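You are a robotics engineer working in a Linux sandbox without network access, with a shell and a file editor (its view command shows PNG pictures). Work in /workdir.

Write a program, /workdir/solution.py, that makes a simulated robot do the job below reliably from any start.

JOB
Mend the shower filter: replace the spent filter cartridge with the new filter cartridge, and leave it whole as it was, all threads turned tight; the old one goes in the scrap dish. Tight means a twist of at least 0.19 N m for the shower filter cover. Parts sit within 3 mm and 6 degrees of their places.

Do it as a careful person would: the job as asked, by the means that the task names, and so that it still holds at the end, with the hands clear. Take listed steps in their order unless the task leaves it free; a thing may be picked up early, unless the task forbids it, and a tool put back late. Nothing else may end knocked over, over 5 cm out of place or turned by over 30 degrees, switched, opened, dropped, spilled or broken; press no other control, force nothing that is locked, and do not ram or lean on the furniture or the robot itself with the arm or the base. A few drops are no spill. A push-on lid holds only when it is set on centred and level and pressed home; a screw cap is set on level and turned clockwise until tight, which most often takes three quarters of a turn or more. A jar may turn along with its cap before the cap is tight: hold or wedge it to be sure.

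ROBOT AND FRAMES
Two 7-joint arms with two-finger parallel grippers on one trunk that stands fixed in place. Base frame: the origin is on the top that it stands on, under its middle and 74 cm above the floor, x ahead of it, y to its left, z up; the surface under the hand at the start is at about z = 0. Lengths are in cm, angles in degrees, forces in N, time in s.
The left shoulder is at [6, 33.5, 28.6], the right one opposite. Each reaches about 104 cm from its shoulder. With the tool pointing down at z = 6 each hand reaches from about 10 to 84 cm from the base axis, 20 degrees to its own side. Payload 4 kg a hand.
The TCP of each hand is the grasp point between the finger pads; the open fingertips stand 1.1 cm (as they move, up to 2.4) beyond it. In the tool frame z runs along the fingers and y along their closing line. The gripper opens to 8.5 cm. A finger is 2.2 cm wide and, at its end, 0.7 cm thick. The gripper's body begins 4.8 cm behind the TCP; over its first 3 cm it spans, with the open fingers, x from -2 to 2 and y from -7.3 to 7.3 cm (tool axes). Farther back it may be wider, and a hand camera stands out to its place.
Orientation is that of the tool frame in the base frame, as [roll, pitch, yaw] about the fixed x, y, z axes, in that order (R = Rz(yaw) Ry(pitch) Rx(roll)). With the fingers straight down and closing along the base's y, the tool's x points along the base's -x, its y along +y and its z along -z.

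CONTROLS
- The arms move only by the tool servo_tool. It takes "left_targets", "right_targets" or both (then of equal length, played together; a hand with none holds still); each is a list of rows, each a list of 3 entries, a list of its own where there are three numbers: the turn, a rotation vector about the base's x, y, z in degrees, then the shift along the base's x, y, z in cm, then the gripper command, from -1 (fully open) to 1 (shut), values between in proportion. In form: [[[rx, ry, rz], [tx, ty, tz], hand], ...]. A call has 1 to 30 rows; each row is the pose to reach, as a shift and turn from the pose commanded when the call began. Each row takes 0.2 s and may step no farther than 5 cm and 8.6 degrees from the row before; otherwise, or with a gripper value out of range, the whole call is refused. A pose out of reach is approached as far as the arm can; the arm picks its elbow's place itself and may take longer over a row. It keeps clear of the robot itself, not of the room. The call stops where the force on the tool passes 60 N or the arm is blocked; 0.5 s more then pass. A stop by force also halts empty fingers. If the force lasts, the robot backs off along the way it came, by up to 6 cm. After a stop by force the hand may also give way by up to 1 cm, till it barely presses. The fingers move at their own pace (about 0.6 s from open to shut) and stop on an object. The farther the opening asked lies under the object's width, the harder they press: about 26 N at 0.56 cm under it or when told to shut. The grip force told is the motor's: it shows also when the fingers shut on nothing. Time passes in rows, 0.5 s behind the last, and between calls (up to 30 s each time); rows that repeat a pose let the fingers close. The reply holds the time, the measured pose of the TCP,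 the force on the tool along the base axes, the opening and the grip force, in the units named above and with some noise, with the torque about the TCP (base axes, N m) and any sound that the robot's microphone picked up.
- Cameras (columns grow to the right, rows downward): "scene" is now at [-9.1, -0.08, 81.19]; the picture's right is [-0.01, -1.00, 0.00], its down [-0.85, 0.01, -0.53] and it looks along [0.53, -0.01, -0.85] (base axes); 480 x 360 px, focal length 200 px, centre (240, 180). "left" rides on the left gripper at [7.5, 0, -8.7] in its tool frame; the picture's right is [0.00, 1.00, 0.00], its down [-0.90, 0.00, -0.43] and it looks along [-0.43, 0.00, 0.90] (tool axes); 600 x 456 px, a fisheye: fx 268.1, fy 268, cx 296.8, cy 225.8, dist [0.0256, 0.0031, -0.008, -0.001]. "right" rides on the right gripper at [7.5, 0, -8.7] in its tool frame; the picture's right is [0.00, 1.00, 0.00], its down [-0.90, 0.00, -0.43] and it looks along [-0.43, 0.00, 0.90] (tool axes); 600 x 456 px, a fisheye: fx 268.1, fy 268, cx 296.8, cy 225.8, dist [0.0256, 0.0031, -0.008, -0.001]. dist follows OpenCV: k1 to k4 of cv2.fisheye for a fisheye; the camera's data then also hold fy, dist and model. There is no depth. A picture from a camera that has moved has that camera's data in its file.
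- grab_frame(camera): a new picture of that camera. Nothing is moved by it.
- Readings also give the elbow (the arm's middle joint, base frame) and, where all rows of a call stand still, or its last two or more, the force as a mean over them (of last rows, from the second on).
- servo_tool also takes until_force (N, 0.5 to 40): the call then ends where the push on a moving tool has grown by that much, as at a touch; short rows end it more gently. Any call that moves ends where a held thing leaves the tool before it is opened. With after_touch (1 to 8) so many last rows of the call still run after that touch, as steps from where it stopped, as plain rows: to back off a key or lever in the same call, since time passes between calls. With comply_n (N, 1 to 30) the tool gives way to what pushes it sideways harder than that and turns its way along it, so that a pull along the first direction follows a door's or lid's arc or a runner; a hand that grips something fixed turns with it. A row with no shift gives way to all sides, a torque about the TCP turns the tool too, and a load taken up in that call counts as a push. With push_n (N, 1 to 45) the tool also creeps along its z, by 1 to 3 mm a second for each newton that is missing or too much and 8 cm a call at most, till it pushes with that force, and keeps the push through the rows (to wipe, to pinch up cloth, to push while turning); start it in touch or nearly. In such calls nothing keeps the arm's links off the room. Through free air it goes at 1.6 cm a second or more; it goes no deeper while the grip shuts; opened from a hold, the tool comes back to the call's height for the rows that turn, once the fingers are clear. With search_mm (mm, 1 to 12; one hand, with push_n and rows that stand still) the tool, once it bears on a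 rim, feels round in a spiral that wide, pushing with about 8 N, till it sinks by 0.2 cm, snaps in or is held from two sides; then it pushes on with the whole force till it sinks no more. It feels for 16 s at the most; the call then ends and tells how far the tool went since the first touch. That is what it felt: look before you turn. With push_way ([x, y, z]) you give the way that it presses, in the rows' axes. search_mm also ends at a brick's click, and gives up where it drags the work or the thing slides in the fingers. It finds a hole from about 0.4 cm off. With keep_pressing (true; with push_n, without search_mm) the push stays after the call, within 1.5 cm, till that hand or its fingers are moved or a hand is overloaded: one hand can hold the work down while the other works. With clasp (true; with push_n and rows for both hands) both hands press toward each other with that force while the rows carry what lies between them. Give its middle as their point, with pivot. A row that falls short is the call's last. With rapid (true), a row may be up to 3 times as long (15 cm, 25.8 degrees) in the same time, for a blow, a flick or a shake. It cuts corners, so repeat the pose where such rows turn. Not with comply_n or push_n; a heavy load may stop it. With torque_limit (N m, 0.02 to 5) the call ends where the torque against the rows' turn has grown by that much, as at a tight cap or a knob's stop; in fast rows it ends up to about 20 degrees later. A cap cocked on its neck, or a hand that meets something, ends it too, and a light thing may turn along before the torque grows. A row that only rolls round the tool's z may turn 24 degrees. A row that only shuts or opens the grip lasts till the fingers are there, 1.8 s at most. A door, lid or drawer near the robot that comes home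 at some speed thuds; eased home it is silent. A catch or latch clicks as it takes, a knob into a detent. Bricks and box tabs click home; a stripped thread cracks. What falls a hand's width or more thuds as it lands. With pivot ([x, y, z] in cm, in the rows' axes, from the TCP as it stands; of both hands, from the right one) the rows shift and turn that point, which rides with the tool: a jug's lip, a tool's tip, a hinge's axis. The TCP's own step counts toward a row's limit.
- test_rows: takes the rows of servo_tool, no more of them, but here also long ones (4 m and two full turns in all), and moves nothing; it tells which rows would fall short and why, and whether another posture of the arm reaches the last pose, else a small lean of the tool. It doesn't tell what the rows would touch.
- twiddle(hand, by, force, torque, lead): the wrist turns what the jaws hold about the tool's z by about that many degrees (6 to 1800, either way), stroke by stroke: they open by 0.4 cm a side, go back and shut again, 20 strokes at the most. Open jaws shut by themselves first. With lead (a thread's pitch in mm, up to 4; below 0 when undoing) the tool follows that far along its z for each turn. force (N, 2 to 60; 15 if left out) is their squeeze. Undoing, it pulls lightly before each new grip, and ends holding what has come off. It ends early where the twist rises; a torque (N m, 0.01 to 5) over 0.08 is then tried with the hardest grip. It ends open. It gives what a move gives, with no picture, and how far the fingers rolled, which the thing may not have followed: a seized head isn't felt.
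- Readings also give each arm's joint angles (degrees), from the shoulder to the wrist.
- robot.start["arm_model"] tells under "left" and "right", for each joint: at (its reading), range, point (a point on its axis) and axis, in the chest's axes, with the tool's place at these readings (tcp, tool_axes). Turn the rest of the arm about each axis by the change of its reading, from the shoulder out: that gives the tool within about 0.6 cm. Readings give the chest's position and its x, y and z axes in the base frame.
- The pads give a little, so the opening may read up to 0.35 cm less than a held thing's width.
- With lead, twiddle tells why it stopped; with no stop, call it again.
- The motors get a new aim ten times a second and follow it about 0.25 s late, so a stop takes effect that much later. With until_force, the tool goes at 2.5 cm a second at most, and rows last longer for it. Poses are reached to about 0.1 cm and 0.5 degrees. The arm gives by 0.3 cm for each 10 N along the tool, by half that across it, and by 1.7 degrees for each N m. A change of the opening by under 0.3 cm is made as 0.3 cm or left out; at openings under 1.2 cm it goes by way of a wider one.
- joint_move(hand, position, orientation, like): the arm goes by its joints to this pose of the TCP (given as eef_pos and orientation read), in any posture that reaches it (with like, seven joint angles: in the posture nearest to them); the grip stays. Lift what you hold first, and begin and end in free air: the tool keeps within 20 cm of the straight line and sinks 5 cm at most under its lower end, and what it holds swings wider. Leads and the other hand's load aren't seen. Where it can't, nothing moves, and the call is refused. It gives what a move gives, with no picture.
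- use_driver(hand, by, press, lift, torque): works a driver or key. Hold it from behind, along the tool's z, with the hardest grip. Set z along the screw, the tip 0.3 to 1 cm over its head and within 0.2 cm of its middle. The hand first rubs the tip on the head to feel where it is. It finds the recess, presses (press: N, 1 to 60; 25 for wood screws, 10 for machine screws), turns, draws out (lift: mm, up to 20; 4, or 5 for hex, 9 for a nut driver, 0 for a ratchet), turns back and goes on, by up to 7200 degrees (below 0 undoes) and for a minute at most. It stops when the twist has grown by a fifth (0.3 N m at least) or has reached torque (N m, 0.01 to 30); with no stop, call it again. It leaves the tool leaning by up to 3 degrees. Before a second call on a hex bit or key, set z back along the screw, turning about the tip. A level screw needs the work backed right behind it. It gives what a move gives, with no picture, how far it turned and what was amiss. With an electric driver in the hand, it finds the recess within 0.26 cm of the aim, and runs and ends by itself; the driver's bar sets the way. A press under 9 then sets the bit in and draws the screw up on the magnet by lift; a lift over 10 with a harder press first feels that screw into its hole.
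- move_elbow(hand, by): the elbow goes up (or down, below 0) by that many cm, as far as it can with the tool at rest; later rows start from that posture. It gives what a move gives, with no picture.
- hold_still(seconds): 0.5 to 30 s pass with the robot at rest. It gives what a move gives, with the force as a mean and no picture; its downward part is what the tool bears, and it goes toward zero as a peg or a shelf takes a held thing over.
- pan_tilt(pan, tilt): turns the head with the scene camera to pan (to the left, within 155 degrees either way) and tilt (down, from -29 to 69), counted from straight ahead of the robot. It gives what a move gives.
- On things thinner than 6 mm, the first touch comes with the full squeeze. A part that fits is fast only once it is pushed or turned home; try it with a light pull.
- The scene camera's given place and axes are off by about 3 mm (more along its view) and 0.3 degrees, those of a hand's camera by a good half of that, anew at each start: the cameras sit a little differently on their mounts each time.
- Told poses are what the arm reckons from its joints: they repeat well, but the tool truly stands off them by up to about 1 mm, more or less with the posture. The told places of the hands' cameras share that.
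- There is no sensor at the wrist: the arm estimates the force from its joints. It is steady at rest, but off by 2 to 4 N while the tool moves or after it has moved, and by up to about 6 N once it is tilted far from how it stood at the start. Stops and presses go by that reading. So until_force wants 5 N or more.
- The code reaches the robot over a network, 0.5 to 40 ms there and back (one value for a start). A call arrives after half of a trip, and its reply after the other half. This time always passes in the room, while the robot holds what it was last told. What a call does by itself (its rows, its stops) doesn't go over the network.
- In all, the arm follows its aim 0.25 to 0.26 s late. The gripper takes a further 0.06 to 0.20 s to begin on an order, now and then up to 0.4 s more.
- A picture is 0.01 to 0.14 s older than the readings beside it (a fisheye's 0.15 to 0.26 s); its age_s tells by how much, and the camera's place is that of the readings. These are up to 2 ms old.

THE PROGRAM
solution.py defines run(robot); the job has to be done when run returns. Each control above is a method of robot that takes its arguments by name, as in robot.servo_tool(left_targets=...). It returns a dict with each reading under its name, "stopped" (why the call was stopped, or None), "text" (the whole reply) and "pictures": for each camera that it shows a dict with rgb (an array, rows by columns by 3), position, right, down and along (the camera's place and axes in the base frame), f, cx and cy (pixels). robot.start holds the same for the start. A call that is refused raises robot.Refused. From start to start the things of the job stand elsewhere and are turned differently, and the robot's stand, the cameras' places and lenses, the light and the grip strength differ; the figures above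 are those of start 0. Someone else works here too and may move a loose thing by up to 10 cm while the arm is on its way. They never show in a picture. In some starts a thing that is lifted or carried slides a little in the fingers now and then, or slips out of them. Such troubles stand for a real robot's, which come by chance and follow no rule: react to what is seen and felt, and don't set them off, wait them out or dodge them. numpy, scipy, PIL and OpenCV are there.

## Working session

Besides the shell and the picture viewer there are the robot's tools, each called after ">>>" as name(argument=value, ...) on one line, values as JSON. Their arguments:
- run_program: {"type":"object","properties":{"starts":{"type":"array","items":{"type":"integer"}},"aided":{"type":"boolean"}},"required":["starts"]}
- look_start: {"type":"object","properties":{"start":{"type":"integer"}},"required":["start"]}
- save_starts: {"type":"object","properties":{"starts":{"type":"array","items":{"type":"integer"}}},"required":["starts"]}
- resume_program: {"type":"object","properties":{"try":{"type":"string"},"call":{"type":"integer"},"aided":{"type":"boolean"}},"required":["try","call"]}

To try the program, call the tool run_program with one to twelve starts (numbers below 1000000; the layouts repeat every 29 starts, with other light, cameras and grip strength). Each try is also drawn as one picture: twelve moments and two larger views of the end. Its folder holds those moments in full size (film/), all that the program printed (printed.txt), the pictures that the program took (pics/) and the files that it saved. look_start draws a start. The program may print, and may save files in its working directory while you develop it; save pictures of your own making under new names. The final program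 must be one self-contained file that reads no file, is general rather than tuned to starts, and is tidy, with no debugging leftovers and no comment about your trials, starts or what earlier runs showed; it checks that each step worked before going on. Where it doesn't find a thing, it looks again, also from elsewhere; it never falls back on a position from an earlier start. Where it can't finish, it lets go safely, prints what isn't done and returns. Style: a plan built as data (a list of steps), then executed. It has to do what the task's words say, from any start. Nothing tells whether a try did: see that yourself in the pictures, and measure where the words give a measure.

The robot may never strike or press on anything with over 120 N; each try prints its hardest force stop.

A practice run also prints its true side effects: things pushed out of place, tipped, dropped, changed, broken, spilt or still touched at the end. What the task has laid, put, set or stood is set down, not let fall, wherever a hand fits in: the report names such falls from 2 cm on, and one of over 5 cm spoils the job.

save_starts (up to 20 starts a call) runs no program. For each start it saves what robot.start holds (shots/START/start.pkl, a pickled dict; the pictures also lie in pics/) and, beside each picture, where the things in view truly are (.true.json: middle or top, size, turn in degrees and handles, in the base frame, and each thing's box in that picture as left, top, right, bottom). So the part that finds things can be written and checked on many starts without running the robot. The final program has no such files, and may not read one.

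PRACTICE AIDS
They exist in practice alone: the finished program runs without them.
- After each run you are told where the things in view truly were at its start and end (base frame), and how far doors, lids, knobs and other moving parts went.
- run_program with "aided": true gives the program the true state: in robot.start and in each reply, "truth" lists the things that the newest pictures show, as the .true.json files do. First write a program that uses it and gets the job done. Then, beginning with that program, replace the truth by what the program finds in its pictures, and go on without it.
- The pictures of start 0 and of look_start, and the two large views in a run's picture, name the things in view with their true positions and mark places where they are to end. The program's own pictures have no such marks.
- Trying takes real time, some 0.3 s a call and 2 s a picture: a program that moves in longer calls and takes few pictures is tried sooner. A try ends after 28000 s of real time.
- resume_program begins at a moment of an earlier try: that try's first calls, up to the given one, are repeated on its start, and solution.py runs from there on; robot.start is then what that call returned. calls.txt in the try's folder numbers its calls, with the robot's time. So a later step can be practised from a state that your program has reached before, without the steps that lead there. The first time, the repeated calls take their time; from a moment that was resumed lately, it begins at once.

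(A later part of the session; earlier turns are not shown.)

```bash
cd /workdir && cat src/c_vision*
```

```text
# ---------------------------------------------------------------- the eyes

# Middle and spread of log(red / green), log(blue / green) and log(brightness).
COLOURS = {
    "yellow": ((0.21, -0.72, 5.0), (0.10, 0.22, 0.9)),
    "orange": ((0.55, -0.64, 5.4), (0.14, 0.20, 0.6)),
    "brown": ((0.39, -0.44, 4.6), (0.10, 0.14, 0.4)),
    "wood": ((0.21, -0.32, 5.3), (0.06, 0.09, 0.45)),
    "blue": ((-0.42, 0.48, 5.2), (0.20, 0.20, 0.9)),
    "slate": ((-0.07, 0.07, 4.8), (0.07, 0.07, 0.5)),
    "green": ((-0.065, -0.06, 4.9), (0.045, 0.05, 0.5)),
    "white": ((0.02, -0.04, 5.4), (0.08, 0.09, 0.5)),
    "steel": ((0.03, -0.02, 5.0), (0.05, 0.07, 0.7)),
    "dark": ((0.01, -0.01, 4.4), (0.08, 0.10, 0.5)),
}


def cartridge_outline(cap, pleats):
    return [(0.67, 1.93, cap), (2.08, 1.87, None), (2.08, 1.6, pleats),
            (2.08, -1.6, None), (2.08, -1.87, cap), (0.67, -1.93, None)]


def ring_outline(radius, hole, face, side):
    return [(hole, 0.45, face), (radius, 0.38, side), (radius, -0.35, face), (hole, -0.45, None)]


# The corners of each turned shape from top to foot: radius, height over its
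# middle, and the colour of the face that follows (None if it tells nothing).
OUTLINES = {
    COVER: [(0.0, 4.1, "dark"), (0.68, 4.1, "yellow"), (1.02, 4.05, "yellow"), (1.05, 2.95, "steel"),
            (2.42, 2.85, None), (2.9, 2.22, None), (2.9, 1.55, "dark"), (2.9, -1.2, None),
            (2.9, -4.05, "steel"), (2.5, -4.05, "dark"), (0.0, -4.05, None)],
    SEAL: ring_outline(1.5, 0.65, "orange", "orange"),
    SCREEN: ring_outline(1.9, 0.74, "steel", None),
    SPENT: cartridge_outline("slate", "brown"),
    NEW: cartridge_outline("blue", "white"),
}
# A loose part counts as seen from this match on, or DOUBT less where it is expected.
CERTAINTY = {COVER: 0.48, SEAL: 0.5, SCREEN: 0.58, SPENT: 0.56, NEW: 0.58}
DOUBT = 0.12
POST_TIP = [(0.0, POST_TOP, "white"), (0.6, POST_TOP - 0.1, None)]
COLLAR = [(2.18, 3.5, "white"), (2.5, 3.5, None)]


def resemblance(hue, name):
    middle, spread = np.array(COLOURS[name], np.float32)
    return np.exp(-0.5 * (((hue - middle) / spread) ** 2).sum(-1))


def colour_cast(hue):
    """The tint that best explains a picture of mostly table, board and white things."""
    casts = grid(*[np.arange(-0.12, 0.121, 0.02)] * 2, [0]).astype(np.float32)
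    pixels = hue[60:-60:8, 90:-90:8].reshape(-1, 3) - casts[:, None]
    fit = np.log(0.2 + sum(resemblance(pixels, name) for name in ("wood", "green", "white"))).mean(1)
    return casts[np.argmax(fit - norm(casts) ** 2)]


class View:
    """A picture and its camera. The mount (a shift and a turn in the camera's
    own axes) corrects where the camera is said to be."""

    def __init__(self, picture, mount):
        self.picture = picture
        self.remount(mount)
        rgb = cv2.GaussianBlur(picture["rgb"].astype(np.float32), (0, 0), 0.8)
        dx, dy = (cv2.Sobel(np.sqrt(rgb), -1, *order) / 8 for order in ((1, 0), (0, 1)))
        xx, yy, xy = (dx * dx).sum(2), (dy * dy).sum(2), (dx * dy).sum(2)
        self.edges = np.dstack([xx - yy, 2 * xy]) / (np.sqrt(xx + yy + 1e-6) * np.sqrt(xx + yy + 0.25))[..., None]
        self.broad_edges = 1.5 * cv2.GaussianBlur(self.edges, (0, 0), 2.0)
        red, green, blue = cv2.split(np.log(rgb + 8))
        hue = np.dstack([red - green, blue - green, np.maximum(np.maximum(red, green), blue)])
        hue -= colour_cast(hue) * np.clip((252 - rgb.min(2, keepdims=True)) / 25, 0, 1)     # glare has no tint
        self.colours = {name: resemblance(hue, name) for name in COLOURS}

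    def remount(self, mount):
        axes = np.array([self.picture[name] for name in ("right", "down", "along")], float)
        self.position = self.picture["position"] + mount[:3] @ axes
        self.axes = Rotation.from_rotvec(mount[3:], degrees=True).as_matrix() @ axes

    def pixels(self, x, y, z):
        """Of points given in the camera's axes."""
        picture = self.picture
        if picture.get("model") == "fisheye":
            off_axis = np.hypot(x, y) + 1e-6
            angle = np.arctan2(off_axis, z)
            square, (k1, k2, k3, k4) = np.minimum(angle * angle, 2.0), picture["dist"]
            scale = angle * (1 + square * (k1 + square * (k2 + square * (k3 + square * k4)))) / off_axis
        else:
            scale = 1 / np.maximum(z, 1e-3)
        return np.stack([picture["cx"] + picture["f"] * scale * x,
                         picture["cy"] + picture.get("fy", picture["f"]) * scale * y], -1).astype(np.float32)

    def project(self, points):
        return self.pixels(*np.moveaxis((points - self.position) @ self.axes.T, -1, 0))

    def shows(self, points):
        """Whether a hand's camera has the points in its picture, clear of the fingers."""
        column, row = self.project(points).T
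        return (abs(column - 300) < 260) & (abs(row - 140) < 130)

    @staticmethod
    def sample(image, pixels):
        values = cv2.remap(image, pixels.reshape(len(pixels), -1, 2), None, cv2.INTER_LINEAR)
        return values.reshape(pixels.shape[:-1] + image.shape[2:])

    def edge_along(self, pixels, tangents, broad):
        """From 1 where the picture has an edge along the tangent to -1 where it has one across."""
        edges = self.sample(self.broad_edges if broad else self.edges, pixels)
        x, y = tangents[..., 0], tangents[..., 1]
        return -(edges[..., 0] * (x * x - y * y) + edges[..., 1] * 2 * x * y) / (x * x + y * y + 1e-6)

    def likeness(self, outline, centres, axes, broad, gripped):
        """How well the picture shows the edges and the colours of a turned shape,
        for each pose. The sides of a gripped one are left out."""
        radius, height = np.array([corner[:2] for corner in outline], np.float32).T
        centres, axes = (centres - self.position) @ self.axes.T, axes @ self.axes.T
        rise = -(centres * axes).sum(-1)
        toward = -centres - rise[:, None] * axes
        frames = np.stack([unit(toward), np.cross(axes, unit(toward)), axes, centres]).astype(np.float32)
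        away, rise = norm(toward)[:, None, None], rise[:, None, None]
        circle = level(np.linspace(0, 360, 12 if broad else 32, endpoint=False)).astype(np.float32)

        def place(x, y, z):
            return self.pixels(*(x * a + y * b + z * c + d for a, b, c, d in frames.transpose(2, 0, 1)[..., None, None]))

        def rings(radii, heights):
            return place(radii[:, None] * circle[:, 0], radii[:, None] * circle[:, 1], heights[:, None])

        mid_radius, mid_height = (radius[1:] + radius[:-1]) / 2, (height[1:] + height[:-1]) / 2
        normals = unit(np.c_[-np.diff(height), np.diff(radius)])
        facing = (normals[:, :1] * (away * circle[:, 0] - mid_radius[:, None])
                  + normals[:, 1:] * (rise - mid_height[:, None])) / np.hypot(away, rise)
        shown = np.clip(5 * facing, 0, 1)

        corners = rings(radius, height)
        weight = np.maximum(shown[:, np.r_[0, :len(normals)]], shown[:, np.r_[:len(normals), -1]]) * np.sqrt(radius)[:, None]
        weight *= 1 - gripped * circle[:, 1] ** 2
        edges = self.edge_along(corners, np.roll(corners, 1, 2) - np.roll(corners, -1, 2), broad)
        total, count = (weight * edges).sum((1, 2)), weight.sum((1, 2))

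        widest = height[radius == radius.max()]
        cosine = np.minimum(radius.max() / away, 1)
        flanks = place(radius.max() * cosine, radius.max() * np.sqrt(1 - cosine ** 2) * [[1], [-1]],
                       np.linspace(widest.min(), widest.max(), 8))
        weight = len(circle) / 12 * np.ptp(widest) * (1 - cosine[:, 0, 0] ** 2) * (away / np.hypot(away, rise))[:, 0, 0]
        total += 2 * weight * self.edge_along(flanks, np.gradient(flanks, axis=2), broad).mean((1, 2))
        doubt = 0.15 * len(circle) * np.sqrt(radius).sum() * (1 - gripped / 2)
        edge = 1.25 * total / (count + 2 * weight + doubt)

        faces = rings(mid_radius, mid_height)
        area = np.maximum(facing, 0) * np.sqrt(mid_radius * np.hypot(np.diff(radius), np.diff(height)))[:, None]
        known = [index for index, corner in enumerate(outline) if corner[2]]
        colour = sum((area[:, index] * self.sample(self.colours[outline[index][2]], faces[:, index])).sum(1)
                     for index in known) / (area[:, known].sum((1, 2)) + 0.2)
        return edge, colour


def climb(score, starts, spread, rounds=9):
    """The best parameters that a narrowing random search finds near the starts, and their score."""
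    random = np.random.default_rng(0)
    best = np.array(starts, float)
    for width in np.geomspace(1, 0.06, rounds):
        trials = best[:, None] + width * np.asarray(spread) * random.normal(size=(len(best), 40 * len(spread), len(spread)))
        trials[:, 0] = best
        scores = score(trials.reshape(-1, len(spread))).reshape(len(best), -1)
        best = trials[np.arange(len(best)), scores.argmax(1)]
        order = np.argsort(-scores.max(1))[:max(1, 2 * len(best) // 3)]
        best = best[order]
    return best[0], scores.max()


def grid(*ranges):
    return np.stack(np.meshgrid(*ranges, indexing="ij"), -1).reshape(-1, len(ranges))


def peaks(score, candidates, count, apart):
    """The best candidates, no two of them nearer each other than apart."""
    scores = np.concatenate([score(part) for part in np.array_split(candidates, 1 + len(candidates) // 4000)])
    chosen = []
    while len(chosen) < count and scores.max() > -np.inf:
        chosen.append(candidates[scores.argmax()])
        scores[norm(candidates - chosen[-1]) < apart] = -np.inf
    return chosen


class Eyes:
    """Finds things by fitting their known shapes to pictures."""

    def __init__(self, robot):
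        self.robot = robot
        self.mount = np.zeros(6)

    def look(self, camera):
        picture = self.robot.grab_frame(camera=camera)["pictures"][camera]
        return View(picture, np.zeros(6) if camera == "scene" else self.mount)

    @staticmethod
    def match(views, outline, centres, axes=UP, broad=False, gripped=False):
        """Near 0 for a pose that the views don't show, 0.5 to 1 for one that they do."""
        axes = unit(np.broadcast_to(axes, centres.shape))
        edge, colour = np.mean([view.likeness(outline, centres, axes, broad, gripped) for view in views], 0)
        return 0.65 * edge + 0.35 * colour - 1.5 * np.maximum(0, 0.2 - colour)

    @staticmethod
    def rectangle(view, image, size, z, places):
        """How much more of the image lies in a level rectangle than round it, for each (x, y, turn)."""
        inside = grid(*[np.linspace(-side / 2 + 0.5, side / 2 - 0.5, int(side ** 0.5) + 3) for side in size])
        border = inside[(abs(inside) == abs(inside).max(0)).any(1)]
        outside = border + 1.5 * np.sign(border) * (abs(border) == abs(border).max(0))
        offsets = np.vstack([inside, border, outside])
        points = (np.c_[places[:, :2], np.full(len(places), z)][:, None]
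                  + offsets[:, :1] * level(places[:, 2:]) + offsets[:, 1:] * level(places[:, 2:] + 90))
        values = view.sample(image, view.project(points))
        return (values[:, :-len(outside)].mean(1) - values[:, -len(outside):].mean(1)) / 2

    def find_board(self, view):
        """The board's middle and its direction from the filter to the dish."""
        image = view.colours["green"] + view.colours["yellow"] - view.colours["wood"]

        def score(places):
            return self.rectangle(view, image, (BOARD_LENGTH, BOARD_WIDTH), BOARD_TOP, places)

        places = grid(np.arange(5, 75, 3.0), np.arange(-45, 46, 3.0), np.arange(0, 180, 5.0))
        (x, y, direction), best = climb(score, peaks(score, places, 4, 8), (2, 2, 2))
        middle = np.array([x, y, 0])
        dish, clearness = self.find_dish(view, middle, 40.0)
        if min(best, clearness) < 0.15:
            return None
        return middle, direction + 180 * ((dish - middle) @ level(direction) < 0), dish

    def find_dish(self, view, near, reach):
        """The dish's middle, and how clearly it shows."""
        image = 1.5 * view.colours["yellow"] - view.colours["green"] - view.colours["wood"]

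        def score(places):
            return self.rectangle(view, image, (11.0, 9.0), DISH_RIM, places)

        steps = np.arange(-reach, reach + 0.1, 1.5)
        places = grid(near[0] + steps, near[1] + steps, np.arange(0, 180, 30.0))
        place, best = climb(score, peaks(score, places, 3, 3), (1, 1, 10))
        return at_height(place, 0), best

    @staticmethod
    def find_leaflet(view, bench):
        """The middle of the leaflet's lower edge, its direction, and how well its white sheet matches."""
        sheet = grid(np.linspace(-0.5, 0.5, 15), np.linspace(0, 1, 11)).reshape(15, 11, 2) * [LEAFLET_WIDTH, LEAFLET_TOP]

        def score(places, broad=False):
            x, y, direction = places.T[:, :, None, None]
            pixels = view.project(np.stack([x, y, 0 * x], -1) + sheet[..., :1] * level(direction)
                                  + sheet[..., 1:] * (UP + level(direction + 90) / LEAFLET_SLOPE))
            sides = pixels[:, :, 0], pixels[:, :, -1], pixels[:, 0], pixels[:, -1]
            edges = np.mean([view.edge_along(side, np.gradient(side, axis=1), broad).mean(1) for side in sides], 0)
            return 0.7 * edges + 0.3 * view.sample(view.colours["white"], pixels[:, 1:-1, 1:-1]).mean((1, 2))

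        along, sideways, turn = grid(np.arange(-21, 21.1, 1.5), np.arange(8, 22.0), np.arange(-21, 22, 3.0)).T
        places = np.c_[bench.place(along[:, None], sideways[:, None])[:, :2], bench.direction + turn]
        place, best = climb(score, peaks(lambda places: score(places, True), places, 4, 4), (0.8, 0.8, 1.5))
        return at_height(place, 0), place[2], best

    def find_post(self, views, part, near, reach, rise=0.0):
        """Where the post is with this part (or none) topmost, at most rise over
        its seat, and how well that matches."""
        def score(places, broad=False):
            foot = places * [1, 1, 0]
            if part is None:
                top = self.match(views, COLLAR, foot, UP, broad)
            else:
                z = part.seat + part.height / 2 + np.clip(places[:, 2:], 0, rise)
                top = self.match(views, OUTLINES[part], foot + z * UP, UP, broad)
            if part is COVER or rise > 1:
                return top
            return 0.7 * top + 0.3 * self.match(views, POST_TIP, foot, UP, broad)

        steps = np.arange(-reach, reach + 0.01, 0.1 + reach / 40)
        places = grid(near[0] + steps, near[1] + steps, np.arange(0, rise + 0.01, 0.3))
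        place, best = climb(score, peaks(lambda places: score(places, True), places, 4, 0.4), (0.15, 0.15, 0.2))
        return at_height(place, 0), best

    def base_shows(self, view, post, cartridge):
        """Whether the base and its cartridge stand in the nest, under a lifted cover."""
        return (self.match([view], COLLAR, post[None])
                + self.match([view], OUTLINES[cartridge], upright(cartridge, post, cartridge.seat).centre[None]))[0] > 0.15

    def calibrate(self, views, post):
        """Fit the camera's mount and the post's place to views of the cover from several sides."""
        top = (COVER.seat + COVER.height) * UP
        for _ in range(2):
            pixels = [view.project(self.find_post([view], COVER, post, 0.8)[0] + top) for view in views]

            def misfit(guess):
                for view in views:
                    view.remount(guess[:6])
                seen = [view.project(at_height(guess[6:], 0) + top) for view in views]
                return np.r_[guess[:6] / 0.17, np.ravel(np.subtract(seen, pixels)) / 0.7]

            def slopes(guess):
                return np.stack([(misfit(guess + step) - misfit(guess - step)) / 0.02 for step in 0.01 * np.eye(8)], 1)

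            guess = least_squares(misfit, np.r_[self.mount, post[:2]], slopes, loss="soft_l1", f_scale=2).x
            self.mount, post = guess[:6], at_height(guess[6:], 0)
            misfit(guess)
        return post

    def find_loose(self, views, part, bench, near, reach, wrong=()):
        """The pose of a loose part within reach of a place (and away from the
        wrong places), and how well it matches."""
        found = [self.find_resting(views, part, bench, near, reach, wrong)]
        if part is COVER and norm((near - bench.post)[:2]) < reach + 4 and views[0].shows(bench.post + 6 * UP):
            found.append(self.find_hanging(views, part, bench.post))
        return max(found, key=lambda pose_and_score: pose_and_score[1])

    def find_hanging(self, views, part, post):
        """Of a part that hangs askew with its mouth over the post."""
        def placed(poses):
            axes = unit(np.c_[poses[:, 3:], np.full(len(poses), 4.0)])
            return poses[:, :3] + part.height / 2 * axes, axes

        def score(poses, broad=False):
            straight, off = np.maximum(0, 1.3 - norm(poses[:, 3:])), np.maximum(0, norm(poses[:, :2] - post[:2]) - 0.8)
            return self.match(views, OUTLINES[part], *placed(poses), broad) - 0.3 * (straight + off)

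        poses = grid(post[:1], post[1:2], np.arange(4, 9.1), *[np.arange(-5, 5.1)] * 2)
        pose, best = climb(score, peaks(lambda poses: score(poses, True), poses, 4, 2), [0.4] * 5, 12)
        (centre,), (axis,) = placed(pose[None])
        return Pose(centre, axis), best

    def find_resting(self, views, part, bench, near, reach, wrong):
        """Of a part that stands, lies or leans on the bench."""
        def score(centres, axes, broad=False):
            on_edge = (part.height < part.radius) * (1 - abs(unit(axes)[:, 2]))
            return self.match(views, OUTLINES[part], centres, axes, broad) - 0.25 * on_edge

        def resting(poses):
            x, y, turn, tilt = (poses * [1, 1, 20, 20]).T
            spots = np.c_[x, y, 0 * x]
            spots[:, 2] = bench.floor(spots) + np.interp(tilt, *rests(part))
            return spots, tipped(turn, tilt)

        def free_score(poses):
            centres, axes = poses[:, :3], unit(poses[:, 3:])
            lowest = centres[:, 2] + np.min([height * axes[:, 2] - radius * norm(axes[:, :2])
                                             for radius, height, _ in OUTLINES[part]], 0)
            floor = BOARD_TOP * bench.on_board(centres, -part.radius)
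            return score(centres, axes) - np.maximum(0, floor - 0.25 - lowest)

        spacing = views[0].position[2] / 50
        spots = at_height(near, 2.0) + grid(*[np.arange(-reach, reach, spacing)] * 2, [0])
        usable = views[0].shows(spots) & bench.in_sight(spots, views[0].position) & bench.may_hold(spots, part)
        for place in wrong:
            usable &= norm((spots - place)[:, :2]) > 3
        if not usable.any():
            return None, 0.0
        turns = np.vstack([(0, 0), grid(range(0, 360 if part is COVER else 180, 15), rests(part)[0, 1:])]) / 20
        poses = np.c_[np.repeat(spots[usable, :2], len(turns), 0), np.tile(turns, (usable.sum(), 1))]
        starts = peaks(lambda poses: score(*resting(poses), True), poses, 10, 1.5)
        pose, best = climb(lambda poses: score(*resting(poses)), starts, (spacing / 2, spacing / 2, 0.4, 0))
        centres, axes = resting(np.array([pose] * 3 + starts[:3]))
        pose, free = climb(free_score, np.c_[centres, 2 * axes], [0.4] * 6, 12)
        if free < best + 0.06 or not bench.may_hold(pose[None, :3], part)[0]:
            return Pose(centres[0], axes[0]), best
        return Pose(pose[:3], unit(pose[3:]) * (-1 if part is not COVER and pose[5] < 0 else 1)), free

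    def find_held(self, view, hand, part, before, slid):
        """A held part's pose in the tool's axes, and how well it matches. Unless
        it has slid, it sits as deep and as straight as before."""
        def in_tool(poses):
            x, z, pitch = poses.T
            return np.c_[x, 0 * x, z], np.c_[np.sin(np.radians(pitch)), 0 * x, -np.cos(np.radians(pitch))]

        def score(poses, broad=False):
            centres, axes = in_tool(poses)
            seen = self.match([view], OUTLINES[part], hand.position + hand.turn.apply(centres),
                              hand.turn.apply(axes), broad, gripped=True)
            return seen - slid * abs(poses - known) @ [0.08, 0.03, 0.003]

        known = np.array([before.centre[0], before.centre[2], pitch_of(before)])
        deepest = tip_reach(hand.gap) + part.height / 2 - before.centre[2]
        changes = (grid(np.arange(-1.2, 1.3, 0.2), np.arange(-0.4, deepest, 0.2), np.arange(-32, 33, 8.0)) if slid
                   else grid(np.arange(-0.6, 0.61, 0.05), [0], [0]))
        starts = peaks(lambda poses: score(poses, slid), known + changes, 3, 0.3)
        pose, best = climb(score, starts, (0.15, 0.15 * slid, 4 * slid))
        (centre,), (axis,) = in_tool(pose[None])
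        return Pose(centre, axis), best
```

```bash
cd /workdir && cat src/d_room*; cat dev/tip.py; cat dev/t_askew.py
```

```text
# ---------------------------------------------------------------- the bench

class Bench:
    """Where the things are, and how much room they leave for a hand."""

    def __init__(self, middle, direction, dish, shoulders):
        self.middle, self.direction, self.dish = middle, direction, dish
        self.mounts = [np.zeros(3), *shoulders]
        self.along, self.sideways = level(direction), level(direction + 90)
        self.post = self.place(*NEST_ON_BOARD)
        self.easel = self.place(0.0, 10.0), direction, 16.0     # its lower edge, and by how much it may be off
        self.stack = [SPENT, SCREEN, SEAL, COVER]
        self.loose = {}

    @property
    def topmost(self):
        return self.stack[-1] if self.stack else None

    def place(self, along, sideways):
        return self.middle + along * self.along + sideways * self.sideways

    def on_board(self, points, margin=0.0):
        offset = points - self.middle
        return ((abs(offset @ self.along) < BOARD_LENGTH / 2 + margin)
                & (abs(offset @ self.sideways) < BOARD_WIDTH / 2 + margin))

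    def in_dish(self, points):
        offset = points - self.dish
        return (abs(offset @ self.along) < 5.2) & (abs(offset @ self.sideways) < 4.2)

    def floor(self, points):
        """The height of what a part at these places stands on."""
        return np.where(self.in_dish(points), DISH_FLOOR, BOARD_TOP * self.on_board(points))

    def leaflet(self, points, reach=0.0):
        """A height that the leaflet on its easel stays under within reach of these places."""
        foot, direction, doubt = self.easel
        along, behind = ((points - foot) @ level(direction + turn) for turn in (0, 90))
        height = np.clip(LEAFLET_SLOPE * (behind + reach + 1.5), 0, LEAFLET_TOP + 0.5)
        return height * (abs(along) < LEAFLET_WIDTH / 2 + doubt + reach) * (behind < LEAFLET_DEPTH + doubt + reach)

    def in_sight(self, points, eye):
        """Whether the leaflet leaves these places open to a camera."""
        rays = points + np.linspace(0.15, 0.9, 8)[:, None, None] * (eye - points)
        return (rays[..., 2] > self.leaflet(rays, -2.5)).all(0)

    def may_hold(self, points, part):
        """Whether the part could lie at these places, or they belong to something else."""
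        free = self.on_board(points, 28.0) & (points[:, 0] > 4) & (self.leaflet(points, -2.5) == 0)
        free &= norm((points - self.post)[:, :2]) > 2.5
        for mount in self.mounts:
            free &= norm((points - mount)[:, :2]) > 7.5
        for other, pose in self.loose.items():
            if other is not part:
                free &= norm((points - pose.centre)[:, :2]) > other.radius
        return free

    def obstacles(self, ignore):
        """Upright cylinders (middle, radius, top) round the things, but for the loose parts to ignore."""
        top = COVER.seat + COVER.height if COVER in self.stack else POST_TOP
        things = [(self.post, 5.2, NEST_TOP), (self.post, FLANGE_RADIUS, 3.5),
                  (self.post, max([0.6] + [part.radius for part in self.stack]), top)]
        things += [(self.dish + side * self.along, 5.2, DISH_RIM) for side in (-1.2, 1.2)]
        things += [(mount, 6.5, 28.0) for mount in self.mounts]
        for part, pose in self.loose.items():
            if part not in ignore:
                points = rim_points(part, pose)
                things.append((pose.centre, norm((points - pose.centre)[:, :2]).max(), points[:, 2].max()))
        return things

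    def headroom(self, stances, balls, margin, ignore=()):
        """How far each stance could sink before one of the balls (tool frame),
        widened by the margin, meets something."""
        points = stances[:, None, :3] + np.einsum("nij,kj->nki", turn_of(stances).as_matrix(), balls[:, :3])
        reach = balls[:, 3] + margin
        ground = np.maximum(self.leaflet(points, reach), BOARD_TOP * self.on_board(points, reach))
        for middle, radius, top in self.obstacles(ignore):
            ground = np.maximum(ground, top * (norm((points - middle)[..., :2]) < radius + reach))
        return (points[..., 2] - balls[:, 3] - ground).min(axis=1)

    def hindrance(self, shoulder, stances):
        """A cost that grows as the arm from a shoulder to these stances comes near the head's mast or the leaflet."""
        arm, share = wrist_of(stances) - shoulder, np.linspace(0.1, 1, 12)[:, None]
        points = shoulder + share[..., None] * arm
        bend = np.sqrt(np.maximum(0, SPAN[1] ** 2 - norm(arm) ** 2)) * np.minimum(share, 1 - share) / 2
        low = self.leaflet(points, 3.0) + 6 - points[..., 2] - bend
        return np.maximum(0, low.max(0)) + np.maximum(0, 13.5 - norm(points[..., :2]).min(0))

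    def crowding(self, stances, gap, ignore=(), balls=slice(None)):
        """A cost that grows as the hand comes near things."""
        outline = hand_outline(gap)[balls]
        return sum(weight * (self.headroom(stances, outline, margin, ignore) < 0)
                   for margin, weight in ((0.0, 8), (0.6, 4), (1.3, 2), (2.0, 1), (3.0, 0.4)))
exec(open('/workdir/dev/vw.py').read())
E=Eyes(None); ims=[]; lab=[]
def find_tip(view,near):
    def score(places):
        return E.match([view],POST_TIP,np.c_[places,0*places[:,0]])
    steps=np.arange(-1.3,1.31,0.1)
    place,best=climb(score,peaks(score,grid(near[0]+steps,near[1]+steps),3,0.4),(0.1,0.1))
    return at_height(place,0),best
for run in ('048_start5','048_start10','048_start2'):
    L=load(run); k=0
    for n,P in enumerate(L):
        if P['tag']!='base_truth' or 'shower filter base' not in P['T']: continue
        t=P['T']['shower filter base']; v=View(P,P['mount']); c=at_height(t['centre'],0)
        tip,s=find_tip(v,c); k+=1
        if k%3==0 and len(ims)<24:
            ims.append(zoom(v,[(POST_TIP,tip,UP)],60,240,at=c+7*UP)); lab.append('n%d tilt %d off %.2f s %.2f'%(len(P['stack']),t['tilt'],norm(tip-c),s))
mont(ims,6,'v/a.png',1,lab)

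# ---- set the base on its nest's rim, then reseat it
def base_truth(s):
    s.look(); t=T['shower filter base']; return t['centre'],t['tilt'],t['yaw']
def stage(s,part):
    hand,bench=s.worker,s.bench; rng=np.random.default_rng(int(bench.post[0]*100)+len(bench.stack))
    for k in range(5):
        if s.held: s.set_down(*s.free_spot())
        hand.opening=7.0
        s.travel(s.above(bench.post,13.5)); s.see_post()
        hand.settle(hand.at(6.8),step=1.5); hand.grip(0.0)
        way=bench.direction+rng.integers(4)*90+rng.choice([0,0,0,45]); far=rng.uniform(0.3,0.6)
        hand.reach(hand.shifted(1.2*UP)); hand.reach(hand.shifted(far*level(way))); hand.go(hand.shifted(-0.25*UP))
        hand.grip(7.0); hand.reach(hand.at(13.5),rest=2)
        a=base_truth(s); good=bench.post
        post,score=s.eyes.find_post([s.look()],bench.topmost,bench.post,1.0)
        s.askew=True
        try: s.reseat_base()
        except Trouble as t: say('TW trouble',t)
        say('TW n%d way %.0f far %.2f'%(len(bench.stack),wrap(way-bench.direction),far),a,'jump %.2f s %.2f'%(norm(post-good),score),'->',base_truth(s))
        for again in range(2):
            if T['shower filter base']['centre'][2]>4.9:
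                s.askew=True
                try: s.reseat_base()
                except Trouble as t: say('TW trouble',t)
                say('TW    again',base_truth(s))
PLAN[3:]=[("askew",None,(stage,)),*PLAN[3:6],("askew",None,(stage,))]
```

```bash
cd /workdir && cat src/e_job*
```

```text
# ---------------------------------------------------------------- the job

class Job:
    """The actions of the plan. Each one returns at once if its work is done,
    so that a step can be begun again after any trouble."""
    HIGH = 36.0
    HOLD_LEAN = 65.0
    PICK_LEANS = (30.0, 15.0, 0.0, -20.0)
    ABOVE_HOLDER = 7.6
    STROKE = 285.0
    TWIST = 0.4     # N m; twice what counts as tight

    def __init__(self, robot):
        self.robot = robot
        readings = dict(robot.start)
        self.hands = [Hand(robot, side, readings) for side in ("left", "right")]
        self.worker, self.holder = self.hands
        self.eyes = Eyes(robot)
        self.bench = None
        self.held = None        # the part in the worker's fingers
        self.in_hand = None     # its pose in the tool's axes
        self.mark = None        # where the camera saw it in a good grip; None in a poor one
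        self.threaded = THREAD_ANGLE    # how far the cover is turned in
        self.missing = None     # a part that has to be found again
        self.askew = False      # whether the base seems to have been knocked out of its seat
        self.wrong = []         # places where something else looked like the part sought

    # ---- moving about

    def outline(self):
        """Balls round the worker and what it holds."""
        if not self.held:
            return hand_outline(max(self.worker.gap, self.worker.opening))
        points = rim_points(self.held, self.in_hand)
        return np.vstack([hand_outline(self.worker.gap), np.c_[points, np.full(len(points), 0.5)]])

    def move(self, corners, **options):
        """Move the worker, minding what it holds; False if it fell short."""
        arrived = self.worker.go(corners, **options)
        self.check_grip()
        return arrived

    def carry(self, corners, **options):
        if not self.move(corners, **options):
            raise Trouble("the working hand did not get where it was sent")

    def route(self, target):
        """The worker's way to a stance, no higher than the things on the way
        demand. Over the post, a held part gets room to slide in the fingers."""
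        hand = self.worker
        path = np.vstack([hand.aim, hand.line(target, 1.5, 10.0)])
        needed = path[:, 2] - self.bench.headroom(path, self.outline(), 2.0) + 1.8
        if self.held:
            needed += 0.2 * self.held.height * (norm(path[:, :2] - self.bench.post[:2]) < 4.6)
        needed = np.maximum(needed, min(hand.aim[2], target[2]) if self.held else path[:, 2])
        path[:, 2] = np.minimum(np.maximum.accumulate(needed), np.maximum.accumulate(needed[::-1])[::-1])
        return np.vstack([path, target])

    def rise(self, z):
        self.move(self.worker.within_reach(self.worker.at(max(self.worker.aim[2], z))))

    def travel(self, target, rest=2):
        self.carry(self.route(target), step=2.5 if self.held else 4.0, rest=rest)

    def cost(self, stances, gap, ignore=()):
        """For each stance, how crowded and strained the worker would be in it and while backing out of it."""
        crowding = np.max([self.bench.crowding(backed(stances, far), gap, ignore) for far in (0, 3, 6)], 0)
        return crowding + self.effort(stances) + abs(stances[:, 3] - self.worker.aim[3]) / 400

    def effort(self, stances):
        return 3 * (self.worker.strain(stances) + self.bench.hindrance(self.worker.shoulder, stances))

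    def best(self, stances, gap):
        return stances[np.argmin(self.cost(stances, gap))]

    def headings(self, point):
        return self.worker.unwound(self.bench.direction + np.arange(0, 360, 15.0), point)

    def above(self, point, z, heading=None):
        hand, position = self.worker, at_height(point, z)
        if heading is None:
            heading = hand.aim[3] + hand.radial(position) - hand.radial(hand.aim[:3])
            heading = np.clip(heading, hand.radial(position) - 135, hand.radial(position) + 135)
        return stance(position, heading, hand.lean_for(position))

    def stand_by(self, hand):
        """Lift a hand and move it out to its own side."""
        place = np.array([30.0, np.sign(hand.shoulder[1]) * 58.0, self.HIGH + 2])
        wound = np.clip(hand.wound, -135, 135)
        hand.reach([hand.at(max(hand.aim[2], self.HIGH)), stance(place, hand.radial(place) + wound)], rest=0)
        if hand.twisted:
            hand.straighten()

    def raise_elbow(self, hand):
        hand.readings.update(self.robot.move_elbow(hand=hand.side, by=20))

    def withdraw(self, _):
        """Leave whatever is still held on the bench, and lift the hand."""
        with suppress(Trouble):
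            if self.held:
                self.set_down(*self.free_spot())
        if self.held:
            self.worker.feel_down(2.0, 2.0)
            self.let_go()
        if self.bench:
            self.rise(26.0)

    # ---- finding things

    def look(self):
        return self.eyes.look(self.worker.side)

    def views(self, first=None):
        """A view from where the worker is and, as long as more are asked for, others from beside it."""
        yield first or self.look()
        start = self.worker.aim
        for side in (90, -90):
            self.travel(backed(start, 4.0) + stance(5.0 * level(start[3] + side), 0))
            view = self.look()
            self.travel(start, rest=0)
            yield view

    def look_at(self, point, z, sideways=None):
        """A view of a place from above; if a bearing is given, the picture's long side lies along it."""
        hand = self.worker
        outward = (point - hand.shoulder) * [1, 1, 0]
        point = point - outward + level(np.clip(bearing(outward), -72, 72)) * np.clip(norm(outward), 26, 78)
        headings = self.headings(point) if sideways is None else hand.unwound(sideways + np.array([-90, 90]), point)
        stances = np.array([self.above(point - 6 * level(heading), z, heading) for heading in headings])
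        lift = np.maximum(0, 1.8 - self.bench.headroom(stances, self.outline(), 2.0))
        stances[:, 2] += lift
        cost = lift + self.effort(stances) + norm(stances[:, 4:]) / 5 + abs(headings - hand.aim[3]) / 60
        self.move(self.route(stances[np.argmin(cost)]), step=2.5 if self.held else 4.0, rest=2)
        return self.look()

    def find_bench(self, _):
        """Find the board and the dish from the head, and choose the hand that works."""
        for hand in self.hands:
            self.stand_by(hand)
        for pan in (0, 20, -20):
            self.robot.pan_tilt(pan=pan, tilt=58)
            view = self.eyes.look("scene")
            found = self.eyes.find_board(view)
            if found:
                break
        else:
            raise Trouble("the work board was not found")
        bench = self.bench = Bench(*found, [hand.shoulder for hand in self.hands])
        foot, direction, score = self.eyes.find_leaflet(view, bench)
        if score > 0.5:
            bench.easel = foot, direction, 3.5

        def awkwardness(roles):
            worker, holder = roles
            post, dish = (norm((point - worker.shoulder)[:2]) for point in (bench.post, bench.dish))
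            return (3 * max(0, 33 - post) + 3 * max(0, post - 62) + max(0, 26 - dish) + max(0, dish - 66)
                    + post / 50 + self.hold_stance(holder)[1])

        self.worker, self.holder = min(self.hands, self.hands[::-1], key=awkwardness)

    def find_filter(self, part):
        """Look at the cover from several sides, to learn where it is and how the camera sits."""
        hand, bench = self.worker, self.bench
        hand.opening = 8.5
        hand.reach(stance(hand.aim[:3], hand.radial(hand.aim[:3])), spin=23, rest=0)
        hand.straighten()
        hand.reach(self.above(bench.post, self.HIGH), rest=0)
        radial, views = hand.radial(bench.post), []
        for z, roll, back in ((24, 0, 3), (15, 0, 7), (14.5, 0, 0), (14.5, 120, 0), (14.5, -120, 0)):
            hand.reach(self.above(bench.post - back * level(radial), z, radial + roll), spin=23 if roll else 8, rest=2)
            view = self.look()
            post, score = self.eyes.find_post([view], part, bench.post, 1.0 if views else 6.0)
            if score > 0.38:
                views.append(view)
                bench.post = post
        if len(views) < 3:
            raise Trouble("the filter was not found")
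        bench.post = self.eyes.calibrate(views, bench.post)
        bench.middle = bench.middle + bench.post - bench.place(*NEST_ON_BOARD)

    def sight(self, part, views, reach):
        """Update a loose part's pose from the views; False if the first doesn't show it near where it was."""
        pose, _ = self.eyes.find_loose(views, part, self.bench, self.bench.loose[part].centre, reach)
        seen = pose and self.eyes.match(views[:1], OUTLINES[part], pose.centre[None], pose.axis)[0] > CERTAINTY[part] - DOUBT
        if seen:
            self.bench.loose[part] = pose
        return seen

    def refresh(self, view):
        """Follow the things in view that somebody has moved."""
        bench = self.bench
        self.see_dish(view, bench.dish, 3.5)
        for part, known in bench.loose.items():
            if view.shows(known.centre):
                pose, score = self.eyes.find_loose([view], part, bench, known.centre, 11.5, self.wrong)
                if score > CERTAINTY[part] + 0.03 and norm(pose.centre - known.centre) > 1.5:
                    bench.loose[part] = pose

    def search(self, part):
        """Look for a loose part all over the bench, checking each likely place from nearer by."""
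        bench = self.bench
        last = bench.loose[part].centre if part in bench.loose else (bench.post + bench.dish) / 2
        places = [bench.place(u, v) for u in (-32, 0, 32) for v in (0, -20, 20)]
        places = sorted((place for place in places if place[0] > 10 and not bench.leaflet(place, -5.0)),
                        key=lambda place: norm(place - last))
        best, best_pose = CERTAINTY[part] - DOUBT, None
        for place, turn in [(last, 0), (last, 90)] + [(place, 0) for place in places]:
            far = self.look_at(place, 26.0, bench.direction + turn)
            self.see_dish(far, bench.dish, 3.5)
            for _ in range(2):
                pose, score = self.eyes.find_loose([far], part, bench, place, 45.0, self.wrong)
                if score < CERTAINTY[part] - DOUBT:
                    break
                seen, score = self.eyes.find_loose([self.look_at(pose.centre, 15.0), far], part, bench, pose.centre, 3.0)
                if score > CERTAINTY[part]:
                    bench.loose[part] = seen
                    return
                if score > best:
                    best, best_pose = score, seen
                self.wrong.append(pose.centre)
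        self.wrong = []
        if best_pose is None:
            raise Trouble(f"the {part.name} was not found")
        bench.loose[part] = best_pose

    def find(self, part):
        """A view from above that shows a loose part, where it was or elsewhere."""
        for _ in range(3):
            view = self.look_at(self.bench.loose[part].centre, 15.0)
            self.refresh(view)
            if self.sight(part, [view], 2.0):
                return view
            self.search(part)
        raise Trouble(f"the {part.name} could not be found for sure")

    def see_dish(self, view, near, slack=0.0):
        """Whether the view shows the dish; its place is updated if it differs by more than the slack."""
        dish, clearness = self.eyes.find_dish(view, near, 12.0)
        if clearness > 0.55 and norm(dish - self.bench.dish) > slack:
            self.bench.dish = dish
        return clearness > 0.55

    def see_post(self, first=None):
        """Update the post's place from whatever is topmost on it."""
        bench = self.bench
        for view in self.views(first):
            post, score = self.eyes.find_post([view], bench.topmost, bench.post, 1.0)
            if score > 0.42 and (self.askew or norm(post - bench.post) < 0.55):
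                bench.post = post
                return
        self.askew = True
        raise Trouble("the filter does not look as it should")

    def reseat_base(self):
        """Pinch the post along and across the board: a base that hangs on the rim of its nest then drops back in."""
        hand, bench = self.worker, self.bench
        if self.held:
            self.set_down(*self.free_spot())
        hand.opening = 7.0
        for turn in (0, 90):
            headings = hand.unwound(bench.direction + turn + np.array([0, 180]), bench.post)
            self.travel(self.best(np.array([self.above(bench.post, 13.5, heading) for heading in headings]), 7.0), rest=0)
            hand.settle(hand.at(6.8), step=1.5, until_force=15)
            hand.grip(0.0)
            hand.grip(7.0)
            hand.reach(hand.at(13.5), rest=2)
        self.see_post()
        self.askew = False

    def recover(self):
        """Put right what a trouble has left: a twisted arm, a part gone astray, a base knocked askew."""
        if self.bench and self.worker.twisted:
            self.rise(self.HIGH + 6)
            self.worker.straighten()
        if self.missing:
            self.find_missing(self.missing)
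        if self.askew:
            self.reseat_base()

    def find_missing(self, part):
        """Look for a part that went astray: it may have fallen onto the post."""
        bench = self.bench
        self.rise(17.0)
        if norm((bench.loose[part].centre - bench.post)[:2]) < 8:
            self.travel(self.above(bench.post, 17.0))
            views = [self.look()]
            with_it = self.eyes.find_post(views, part, bench.post, 0.3, POST_TOP - part.seat)[1]
            if with_it > max(0.3, self.eyes.find_post(views, bench.topmost, bench.post, 0.3)[1] - 0.1):
                del bench.loose[part]
                bench.stack.append(part)
                self.missing = None
                if part is not COVER:
                    self.press_home(part)
                return
        self.search(part)
        self.missing = None

    # ---- what the worker holds

    def lose(self, part, near, message):
        """Note that a part has to be looked for, and give the attempt up."""
        if part in self.bench.stack:
            self.bench.stack.remove(part)
        self.bench.loose[part] = upright(part, near, self.bench.floor(near))
        self.missing = part
        raise Trouble(f"the {part.name} {message}")

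    def check_grip(self):
        part, hand = self.held, self.worker
        if part and (hand.gap < part.radius or hand.read("gripper_force") < 3):
            self.let_go()
            self.lose(part, hand.position, "slipped out of the fingers")

    def see_held(self, view):
        self.in_hand, _ = self.eyes.find_held(view, self.worker, self.held, self.in_hand, True)

    def seen_offset(self, view):
        return self.eyes.find_held(view, self.worker, self.held, self.in_hand, False)[0].centre[0]
< truncated lines 321-496 >
...ntre - bench.post)[:2]) > 9:
                    return
                self.grasp(part)
            self.set_down(*self.free_spot())
        if bench.loose[part].tilt > 20:
            raise Trouble(f"the {part.name} does not stand")

    def discard(self, part):
        """Stand a part in the dish, unless it is seen to be there."""
        bench = self.bench
        if self.held is not part:
            view = self.find(part)
            if self.see_dish(view, bench.loose[part].centre) and bench.in_dish(bench.loose[part].centre):
                return
        if self.held is not part or abs(pitch_of(self.in_hand)) > 20:
            self.pick_up(part)
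        if not any(self.see_dish(self.look_at(bench.dish, z, turn), bench.dish)
                   for z, turn in ((10.0, None), (20.0, bench.direction), (24.0, bench.direction + 90))):
            raise Trouble("the dish was not found")
        stances = np.array([self.holding_stance(bench.dish, 4.0, heading) for heading in self.headings(bench.dish)])
        self.set_down(bench.dish, self.best(stances, 6.0)[3])
        if not bench.in_dish(bench.loose[part].centre):
            raise Trouble(f"the {part.name} is not in the dish")

    # ---- the cover's thread

    def straddle(self, part):
        """See that the cover is on the filter, and bring the open fingers down round it."""
        hand, bench = self.worker, self.bench
        hand.opening = 8.5
        self.travel(self.above(bench.post, 15.0))
        if not any(self.eyes.find_post([view], part, bench.post, 0.3, THREAD_RISE)[1] > 0.33 for view in self.views()):
            self.lose(part, bench.post, "is not on the filter")
        pose = upright(part, bench.post, part.seat + THREAD_RISE * (1 - self.threaded / THREAD_ANGLE))
        hand.settle(stance(pose.centre + self.grip_height(part) * UP, hand.aim[3]), step=1.5)

    def stroke(self, angle, lift=0.0, spin=23, **options):
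        """Wind the open hand back, grip the cover and turn it along its thread; False if the turn was stopped."""
        hand = self.worker
        hand.reach(stance(hand.aim[:3], hand.radial(hand.aim[:3]) - angle / 2), spin=23, rest=0)
        hand.grip(0.0)
        self.threaded = np.clip(self.threaded - angle, 0, THREAD_ANGLE)
        turned = hand.shifted((angle * THREAD_RISE / THREAD_ANGLE + lift) * UP, angle)
        return hand.go(turned, spin=spin, rest=0, pressing=True, **options)

    def unscrew(self, part):
        """Turn the cover off its thread and lift it. One that has only just
        caught on the thread is turned in a little first, or it won't come free."""
        hand, bench = self.worker, self.bench
        if part not in bench.stack:
            return
        self.straddle(part)
        while not 60 < self.threaded < self.STROKE - 30:
            self.stroke(-90.0 if self.threaded <= 60 else self.STROKE)
            hand.grip(7.0)
        self.stroke(self.STROKE, 0.3)
        self.close_on(part, Pose(hand.position - self.grip_height(part) * UP, UP))
        start = np.r_[hand.position, hand.aim[3:]]
        if not self.eyes.base_shows(self.lift_off(), bench.post, bench.stack[0]):
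            self.put_base_back(start)
            raise Trouble("the cover did not come off the base")

    def put_base_back(self, start):
        """Lower the cover, which has taken the base along, until the base is in its nest again."""
        hand = self.worker
        hand.settle(start + stance(2.0 * UP, 0), step=1.5)
        hand.feel_down(start[2] - 1.0, start[2])
        if hand.position[2] > start[2] + 0.2:
            hand.go(hand.aim, rest=2, pressing=True, push_n=8, search_mm=4)
            hand.sync()
        self.let_go()
        self.bench.stack.append(COVER)

    def lift_off(self):
        """Lift the held part clear of the post, and farther if it slides; gives a view of it."""
        hand = self.worker
        self.bench.stack.remove(self.held)
        for _ in range(3):
            depth = self.in_hand.centre[2]
            self.carry(hand.at(POST_TOP + 2.2 + self.held.height / 2 + depth), step=1.5, rest=2)
            view = self.look()
            self.see_held(view)
            if self.in_hand.centre[2] < depth + 0.75:
                break
        return view

    def tighten(self, part):
        """Turn the cover down its whole thread and on until it resists, and feel that it is home."""
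        hand = self.worker
        self.straddle(part)
        while self.threaded < THREAD_ANGLE:
            self.stroke(-self.STROKE)
            hand.grip(7.0)
        for _ in range(8):
            tight = not self.stroke(-60.0, spin=4, torque_limit=self.TWIST)
            hand.go(hand.shifted(0 * UP, -16), rest=0, pressing=True)   # the wrist springs back after a stop
            hand.grip(7.0)
            if tight:
                break
        hand.grip(8.5)
        hand.reach(hand.at(15.0), rest=0)
        hand.grip(0.0)
        top = part.seat + part.height + tip_reach(0.0)
        hand.feel_down(top - 0.6, top)
        home = abs(hand.position[2] - top) < 0.25
        hand.reach(hand.at(16.0), rest=0)
        if not home:
            self.threaded = 4 * self.STROKE     # it is stuck somewhere, so undo more than the whole thread
            self.unscrew(part)
        if not (tight and home):
            raise Trouble("the cover did not come tight on its seat")

    # ---- pulling parts off the post

    def hold_stance(self, hand, ignore=()):
        """The stance in which a hand best takes the base by its flange, and how crowded it is."""
        bench = self.bench
        own = np.sign(hand.shoulder[1])
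        angles = own * np.arange(45, 136, 5.0)
        stances = np.array([stance(at_height(bench.post + 0.7 * level(angle), 3.9),
                                   hand.unwound(angle + 180, bench.post + 29 * level(angle)),
                                   lean_to(level(angle), self.HOLD_LEAN)) for angle in angles])
        wrist = wrist_of(stances)
        span, folded = norm(wrist - hand.shoulder), norm((wrist_of(backed(stances, 8.0)) - hand.shoulder)[:, :2])
        crowding = sum(bench.crowding(backed(stances, far), 8.0, ignore, PALM_AND_WRIST) for far in (0, 6))
        cost = (np.minimum(crowding, 6) + 3 * np.maximum(0, 28 - folded) + np.maximum(0, span - 63)
                + np.maximum(0, 26 - norm(wrist[:, :2])) + abs(angles - own * 80) / 40
                + np.maximum(0, abs(stances[:, 3] - hand.radial(wrist)) - 165) / 10)
        return stances[np.argmin(cost)], crowding[np.argmin(cost)]

    def make_room(self, part):
        """Look where the holder has to be, and move any loose part that stands there."""
        bench = self.bench
        if part not in bench.stack:
            return
        if self.held:
            self.set_down(*self.free_spot())
        heading = self.hold_stance(self.holder)[0][3]
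        self.refresh(self.look_at(bench.post - 6 * level(heading), 18.0, heading))
        for _ in range(2):
            hold, crowding = self.hold_stance(self.holder)
            if crowding >= self.hold_stance(self.holder, bench.loose)[1] + 3:
                self.move_nearest(bench.post - 8 * level(hold[3]))

    def hold_base(self, target):
        """Grip the base and bear down on it; gives the hand's height with the base in its nest."""
        hand, near = self.holder, backed(target, 8.0)
        hand.opening = 8.0
        hand.reach(np.r_[near[:2], self.HIGH, near[3:]], rest=0)
        self.raise_elbow(hand)
        hand.reach(near, rest=0)
        hand.settle(target, step=1.5)
        hand.grip(0.0)
        if abs(hand.gap - 2 * FLANGE_RADIUS) > 0.35:
            raise Trouble("the holding hand did not get the base")
        rest_height = hand.position[2]
        hand.go(hand.shifted(-0.9 * UP), step=0.3, pressing=True)
        return rest_height

    def release_base(self):
        hand = self.holder
        hand.go(hand.at(max(hand.aim[2], hand.position[2])), rest=0, pressing=True)
        hand.grip(8.0)
        hand.go(backed(hand.aim, 8.0), rest=0)
        self.stand_by(hand)

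    def pull(self, distance, rest_height):
        """Draw the gripped part upward while the holder keeps the base down."""
        steps = int(np.ceil(distance / 0.8))
        for _ in range(steps):
            self.carry(self.worker.shifted(distance / steps * UP), step=0.4, rest=0, pressing=True)
            lifted = self.holder.position[2] - rest_height
            if lifted > 0.15:
                self.holder.go(self.holder.at(max(self.holder.aim[2] - lifted - 0.2, rest_height - 2.2)), pressing=True)

    def pull_off(self, part):
        hand, bench = self.worker, self.bench
        if part not in bench.stack:
            return
        hold, _ = self.hold_stance(self.holder)
        hand.opening = 2 * part.radius + 1.8
        self.travel(self.above(bench.post, 20.0, hand.unwound(hold[3], bench.post)), rest=0)
        try:
            rest_height = self.hold_base(hold)
            hand.reach(hand.at(13.5), rest=2)
            self.see_post()
            pose = upright(part, bench.post, part.seat)
            z = pose.centre[2] + self.grip_height(part)
            hand.settle(stance(at_height(bench.post, max(z, self.ABOVE_HOLDER)), hand.aim[3]), step=1.0)
            self.close_on(part, pose)
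            if z < self.ABOVE_HOLDER:
                self.pull(2.0, rest_height)
                self.let_go()
                pose.centre[2] = hand.position[2] - self.in_hand.centre[2]
                hand.reach(hand.at(pose.centre[2] + self.grip_height(part)), step=1.0)
                self.close_on(part, pose)
            self.pull(POST_TOP + 0.8 - (pose.centre[2] - part.height / 2), rest_height)
            self.lift_off()
        finally:
            if self.held in bench.stack:
                self.let_go()
            self.release_base()

    # ---- putting parts on the post

    def aim_at_post(self, part):
        """Bring the held part over the post, having seen both; gives the hand's heading."""
        bench = self.bench
        stances = np.array([self.holding_stance(bench.post, part.seat, heading) for heading in self.headings(bench.post)])
        stances[:, 2] = np.maximum(stances[:, 2], 12.0)
        heading = self.best(stances, 7.0)[3]
        self.travel(self.holding_stance(bench.post - 5 * level(heading), POST_TOP + 2.3, heading))
        view = self.look()
        if not self.sits_well(view):
            raise Trouble(f"the {part.name} slid in the fingers")
        self.see_post(view)
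        return heading

    def put_on(self, part):
        """Lower the held part over the post. Where it lands on top, it is tried a little
        to each side; from any deeper it is not lifted again, as it might take the base along."""
        hand, bench = self.worker, self.bench
        if part in bench.stack:
            return
        heading = self.aim_at_post(part)
        foot = part.seat + THREAD_RISE * (part is COVER)
        seated = self.holding_stance(bench.post, foot, heading)[2]
        allowed = POST_TOP + 0.2 - foot if part.snug else 1.4
        for offset in [np.zeros(3), *(0.18 * level(heading + np.array([0, 180, 90, 270]))), np.zeros(3)]:
            self.carry(self.holding_stance(bench.post + offset, POST_TOP + 1.5, heading), step=2, rest=2)
            if not self.sits_well(self.look()):
                raise Trouble(f"the {part.name} slid in the fingers")
            with suppress(Trouble):     # a part that slides now meets the post early
                hand.settle(self.holding_stance(bench.post + offset, POST_TOP + 0.6, heading), step=1.0)
            hand.feel_down(seated - 0.3, seated)
            self.check_grip()
            if hand.position[2] > seated + allowed and not self.sits_well(self.look()):
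                seated = self.holding_stance(bench.post, foot, heading)[2]
            if hand.position[2] < seated + allowed:
                break
        else:
            self.askew = True
            raise Trouble(f"the {part.name} did not go over the post")
        if part.snug:
            hand.push_down(seated, 35)
        elif part is COVER:
            hand.go(hand.shifted(-0.03 * UP, -20), rest=0, pressing=True)
        self.let_go()
        bench.stack.append(part)
        hand.reach(hand.at(15.0), rest=0)

    def press_home(self, part):
        """Press a part down with the fingertips on both sides of the post, and feel that it is on its seat."""
        hand, bench = self.worker, self.bench
        hand.opening = 2.0
        home = part.seat + part.height + tip_reach(2.0)
        start = home + POST_TOP - part.seat + 0.6
        self.travel(self.above(bench.post, max(start, 15.0)), rest=0)
        hand.settle(stance(at_height(bench.post, start), hand.aim[3]))
        hand.feel_down(home - 0.5, home)
        reached = hand.push_down(home - 0.5, 20)
        if reached > home + 0.15:
            reached = hand.push_down(home, 48)
        hand.go(hand.at(reached + 1), rest=0)
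        hand.reach(hand.at(max(reached + 2, 13.5)), rest=2)
        if abs(reached - home) > 0.25:
            self.lose(part, bench.post, "is not on its seat")
        self.see_post()


# ---------------------------------------------------------------- the plan

PULL_OFF = (Job.make_room, Job.pull_off)
FIT = (Job.pick_up, Job.put_on)

PLAN = [
    ("find the filter and the dish", COVER, (Job.find_bench, Job.find_filter)),
    ("find the new cartridge", NEW, (Job.search,)),
    ("unscrew the cover and put it aside", COVER, (Job.unscrew, Job.put_aside)),
    ("pull the seal off and put it aside", SEAL, (*PULL_OFF, Job.put_aside)),
    ("take the screen off and put it aside", SCREEN, (*PULL_OFF, Job.put_aside)),
    ("pull the spent cartridge off and put it in the dish", SPENT, (*PULL_OFF, Job.discard)),
    ("fit the new cartridge", NEW, (*FIT, Job.press_home)),
    ("put the screen back", SCREEN, (*FIT, Job.press_home)),
    ("put the seal back", SEAL, (*FIT, Job.press_home)),
    ("screw the cover on tight", COVER, (*FIT, Job.tighten)),
    ("see that the spent cartridge is in the dish", SPENT, (Job.discard,)),
]
RETREAT = ("take the hands away", None, (Job.withdraw,))
ATTEMPTS = 7


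def execute(job, step):
    """Carry a step out, beginning it again after each trouble; False if it could not be done."""
    text, part, actions = step
    for _ in range(ATTEMPTS):
        try:
            job.recover()
            for action in actions:
                action(job, part)
            return True
        except (Trouble, job.robot.Refused) as trouble:
            print(f"{text}: {trouble}")
    return False


def run(robot):
    job = Job(robot)
    for index, step in enumerate(PLAN):
        if not execute(job, step):
            print("Not done: " + "; ".join(text for text, _, _ in PLAN[index:]))
            break
    else:
        print("The filter has its new cartridge and is tight; the spent one is in the dish.")
    job.missing, job.askew = None, False
    execute(job, RETREAT)
```

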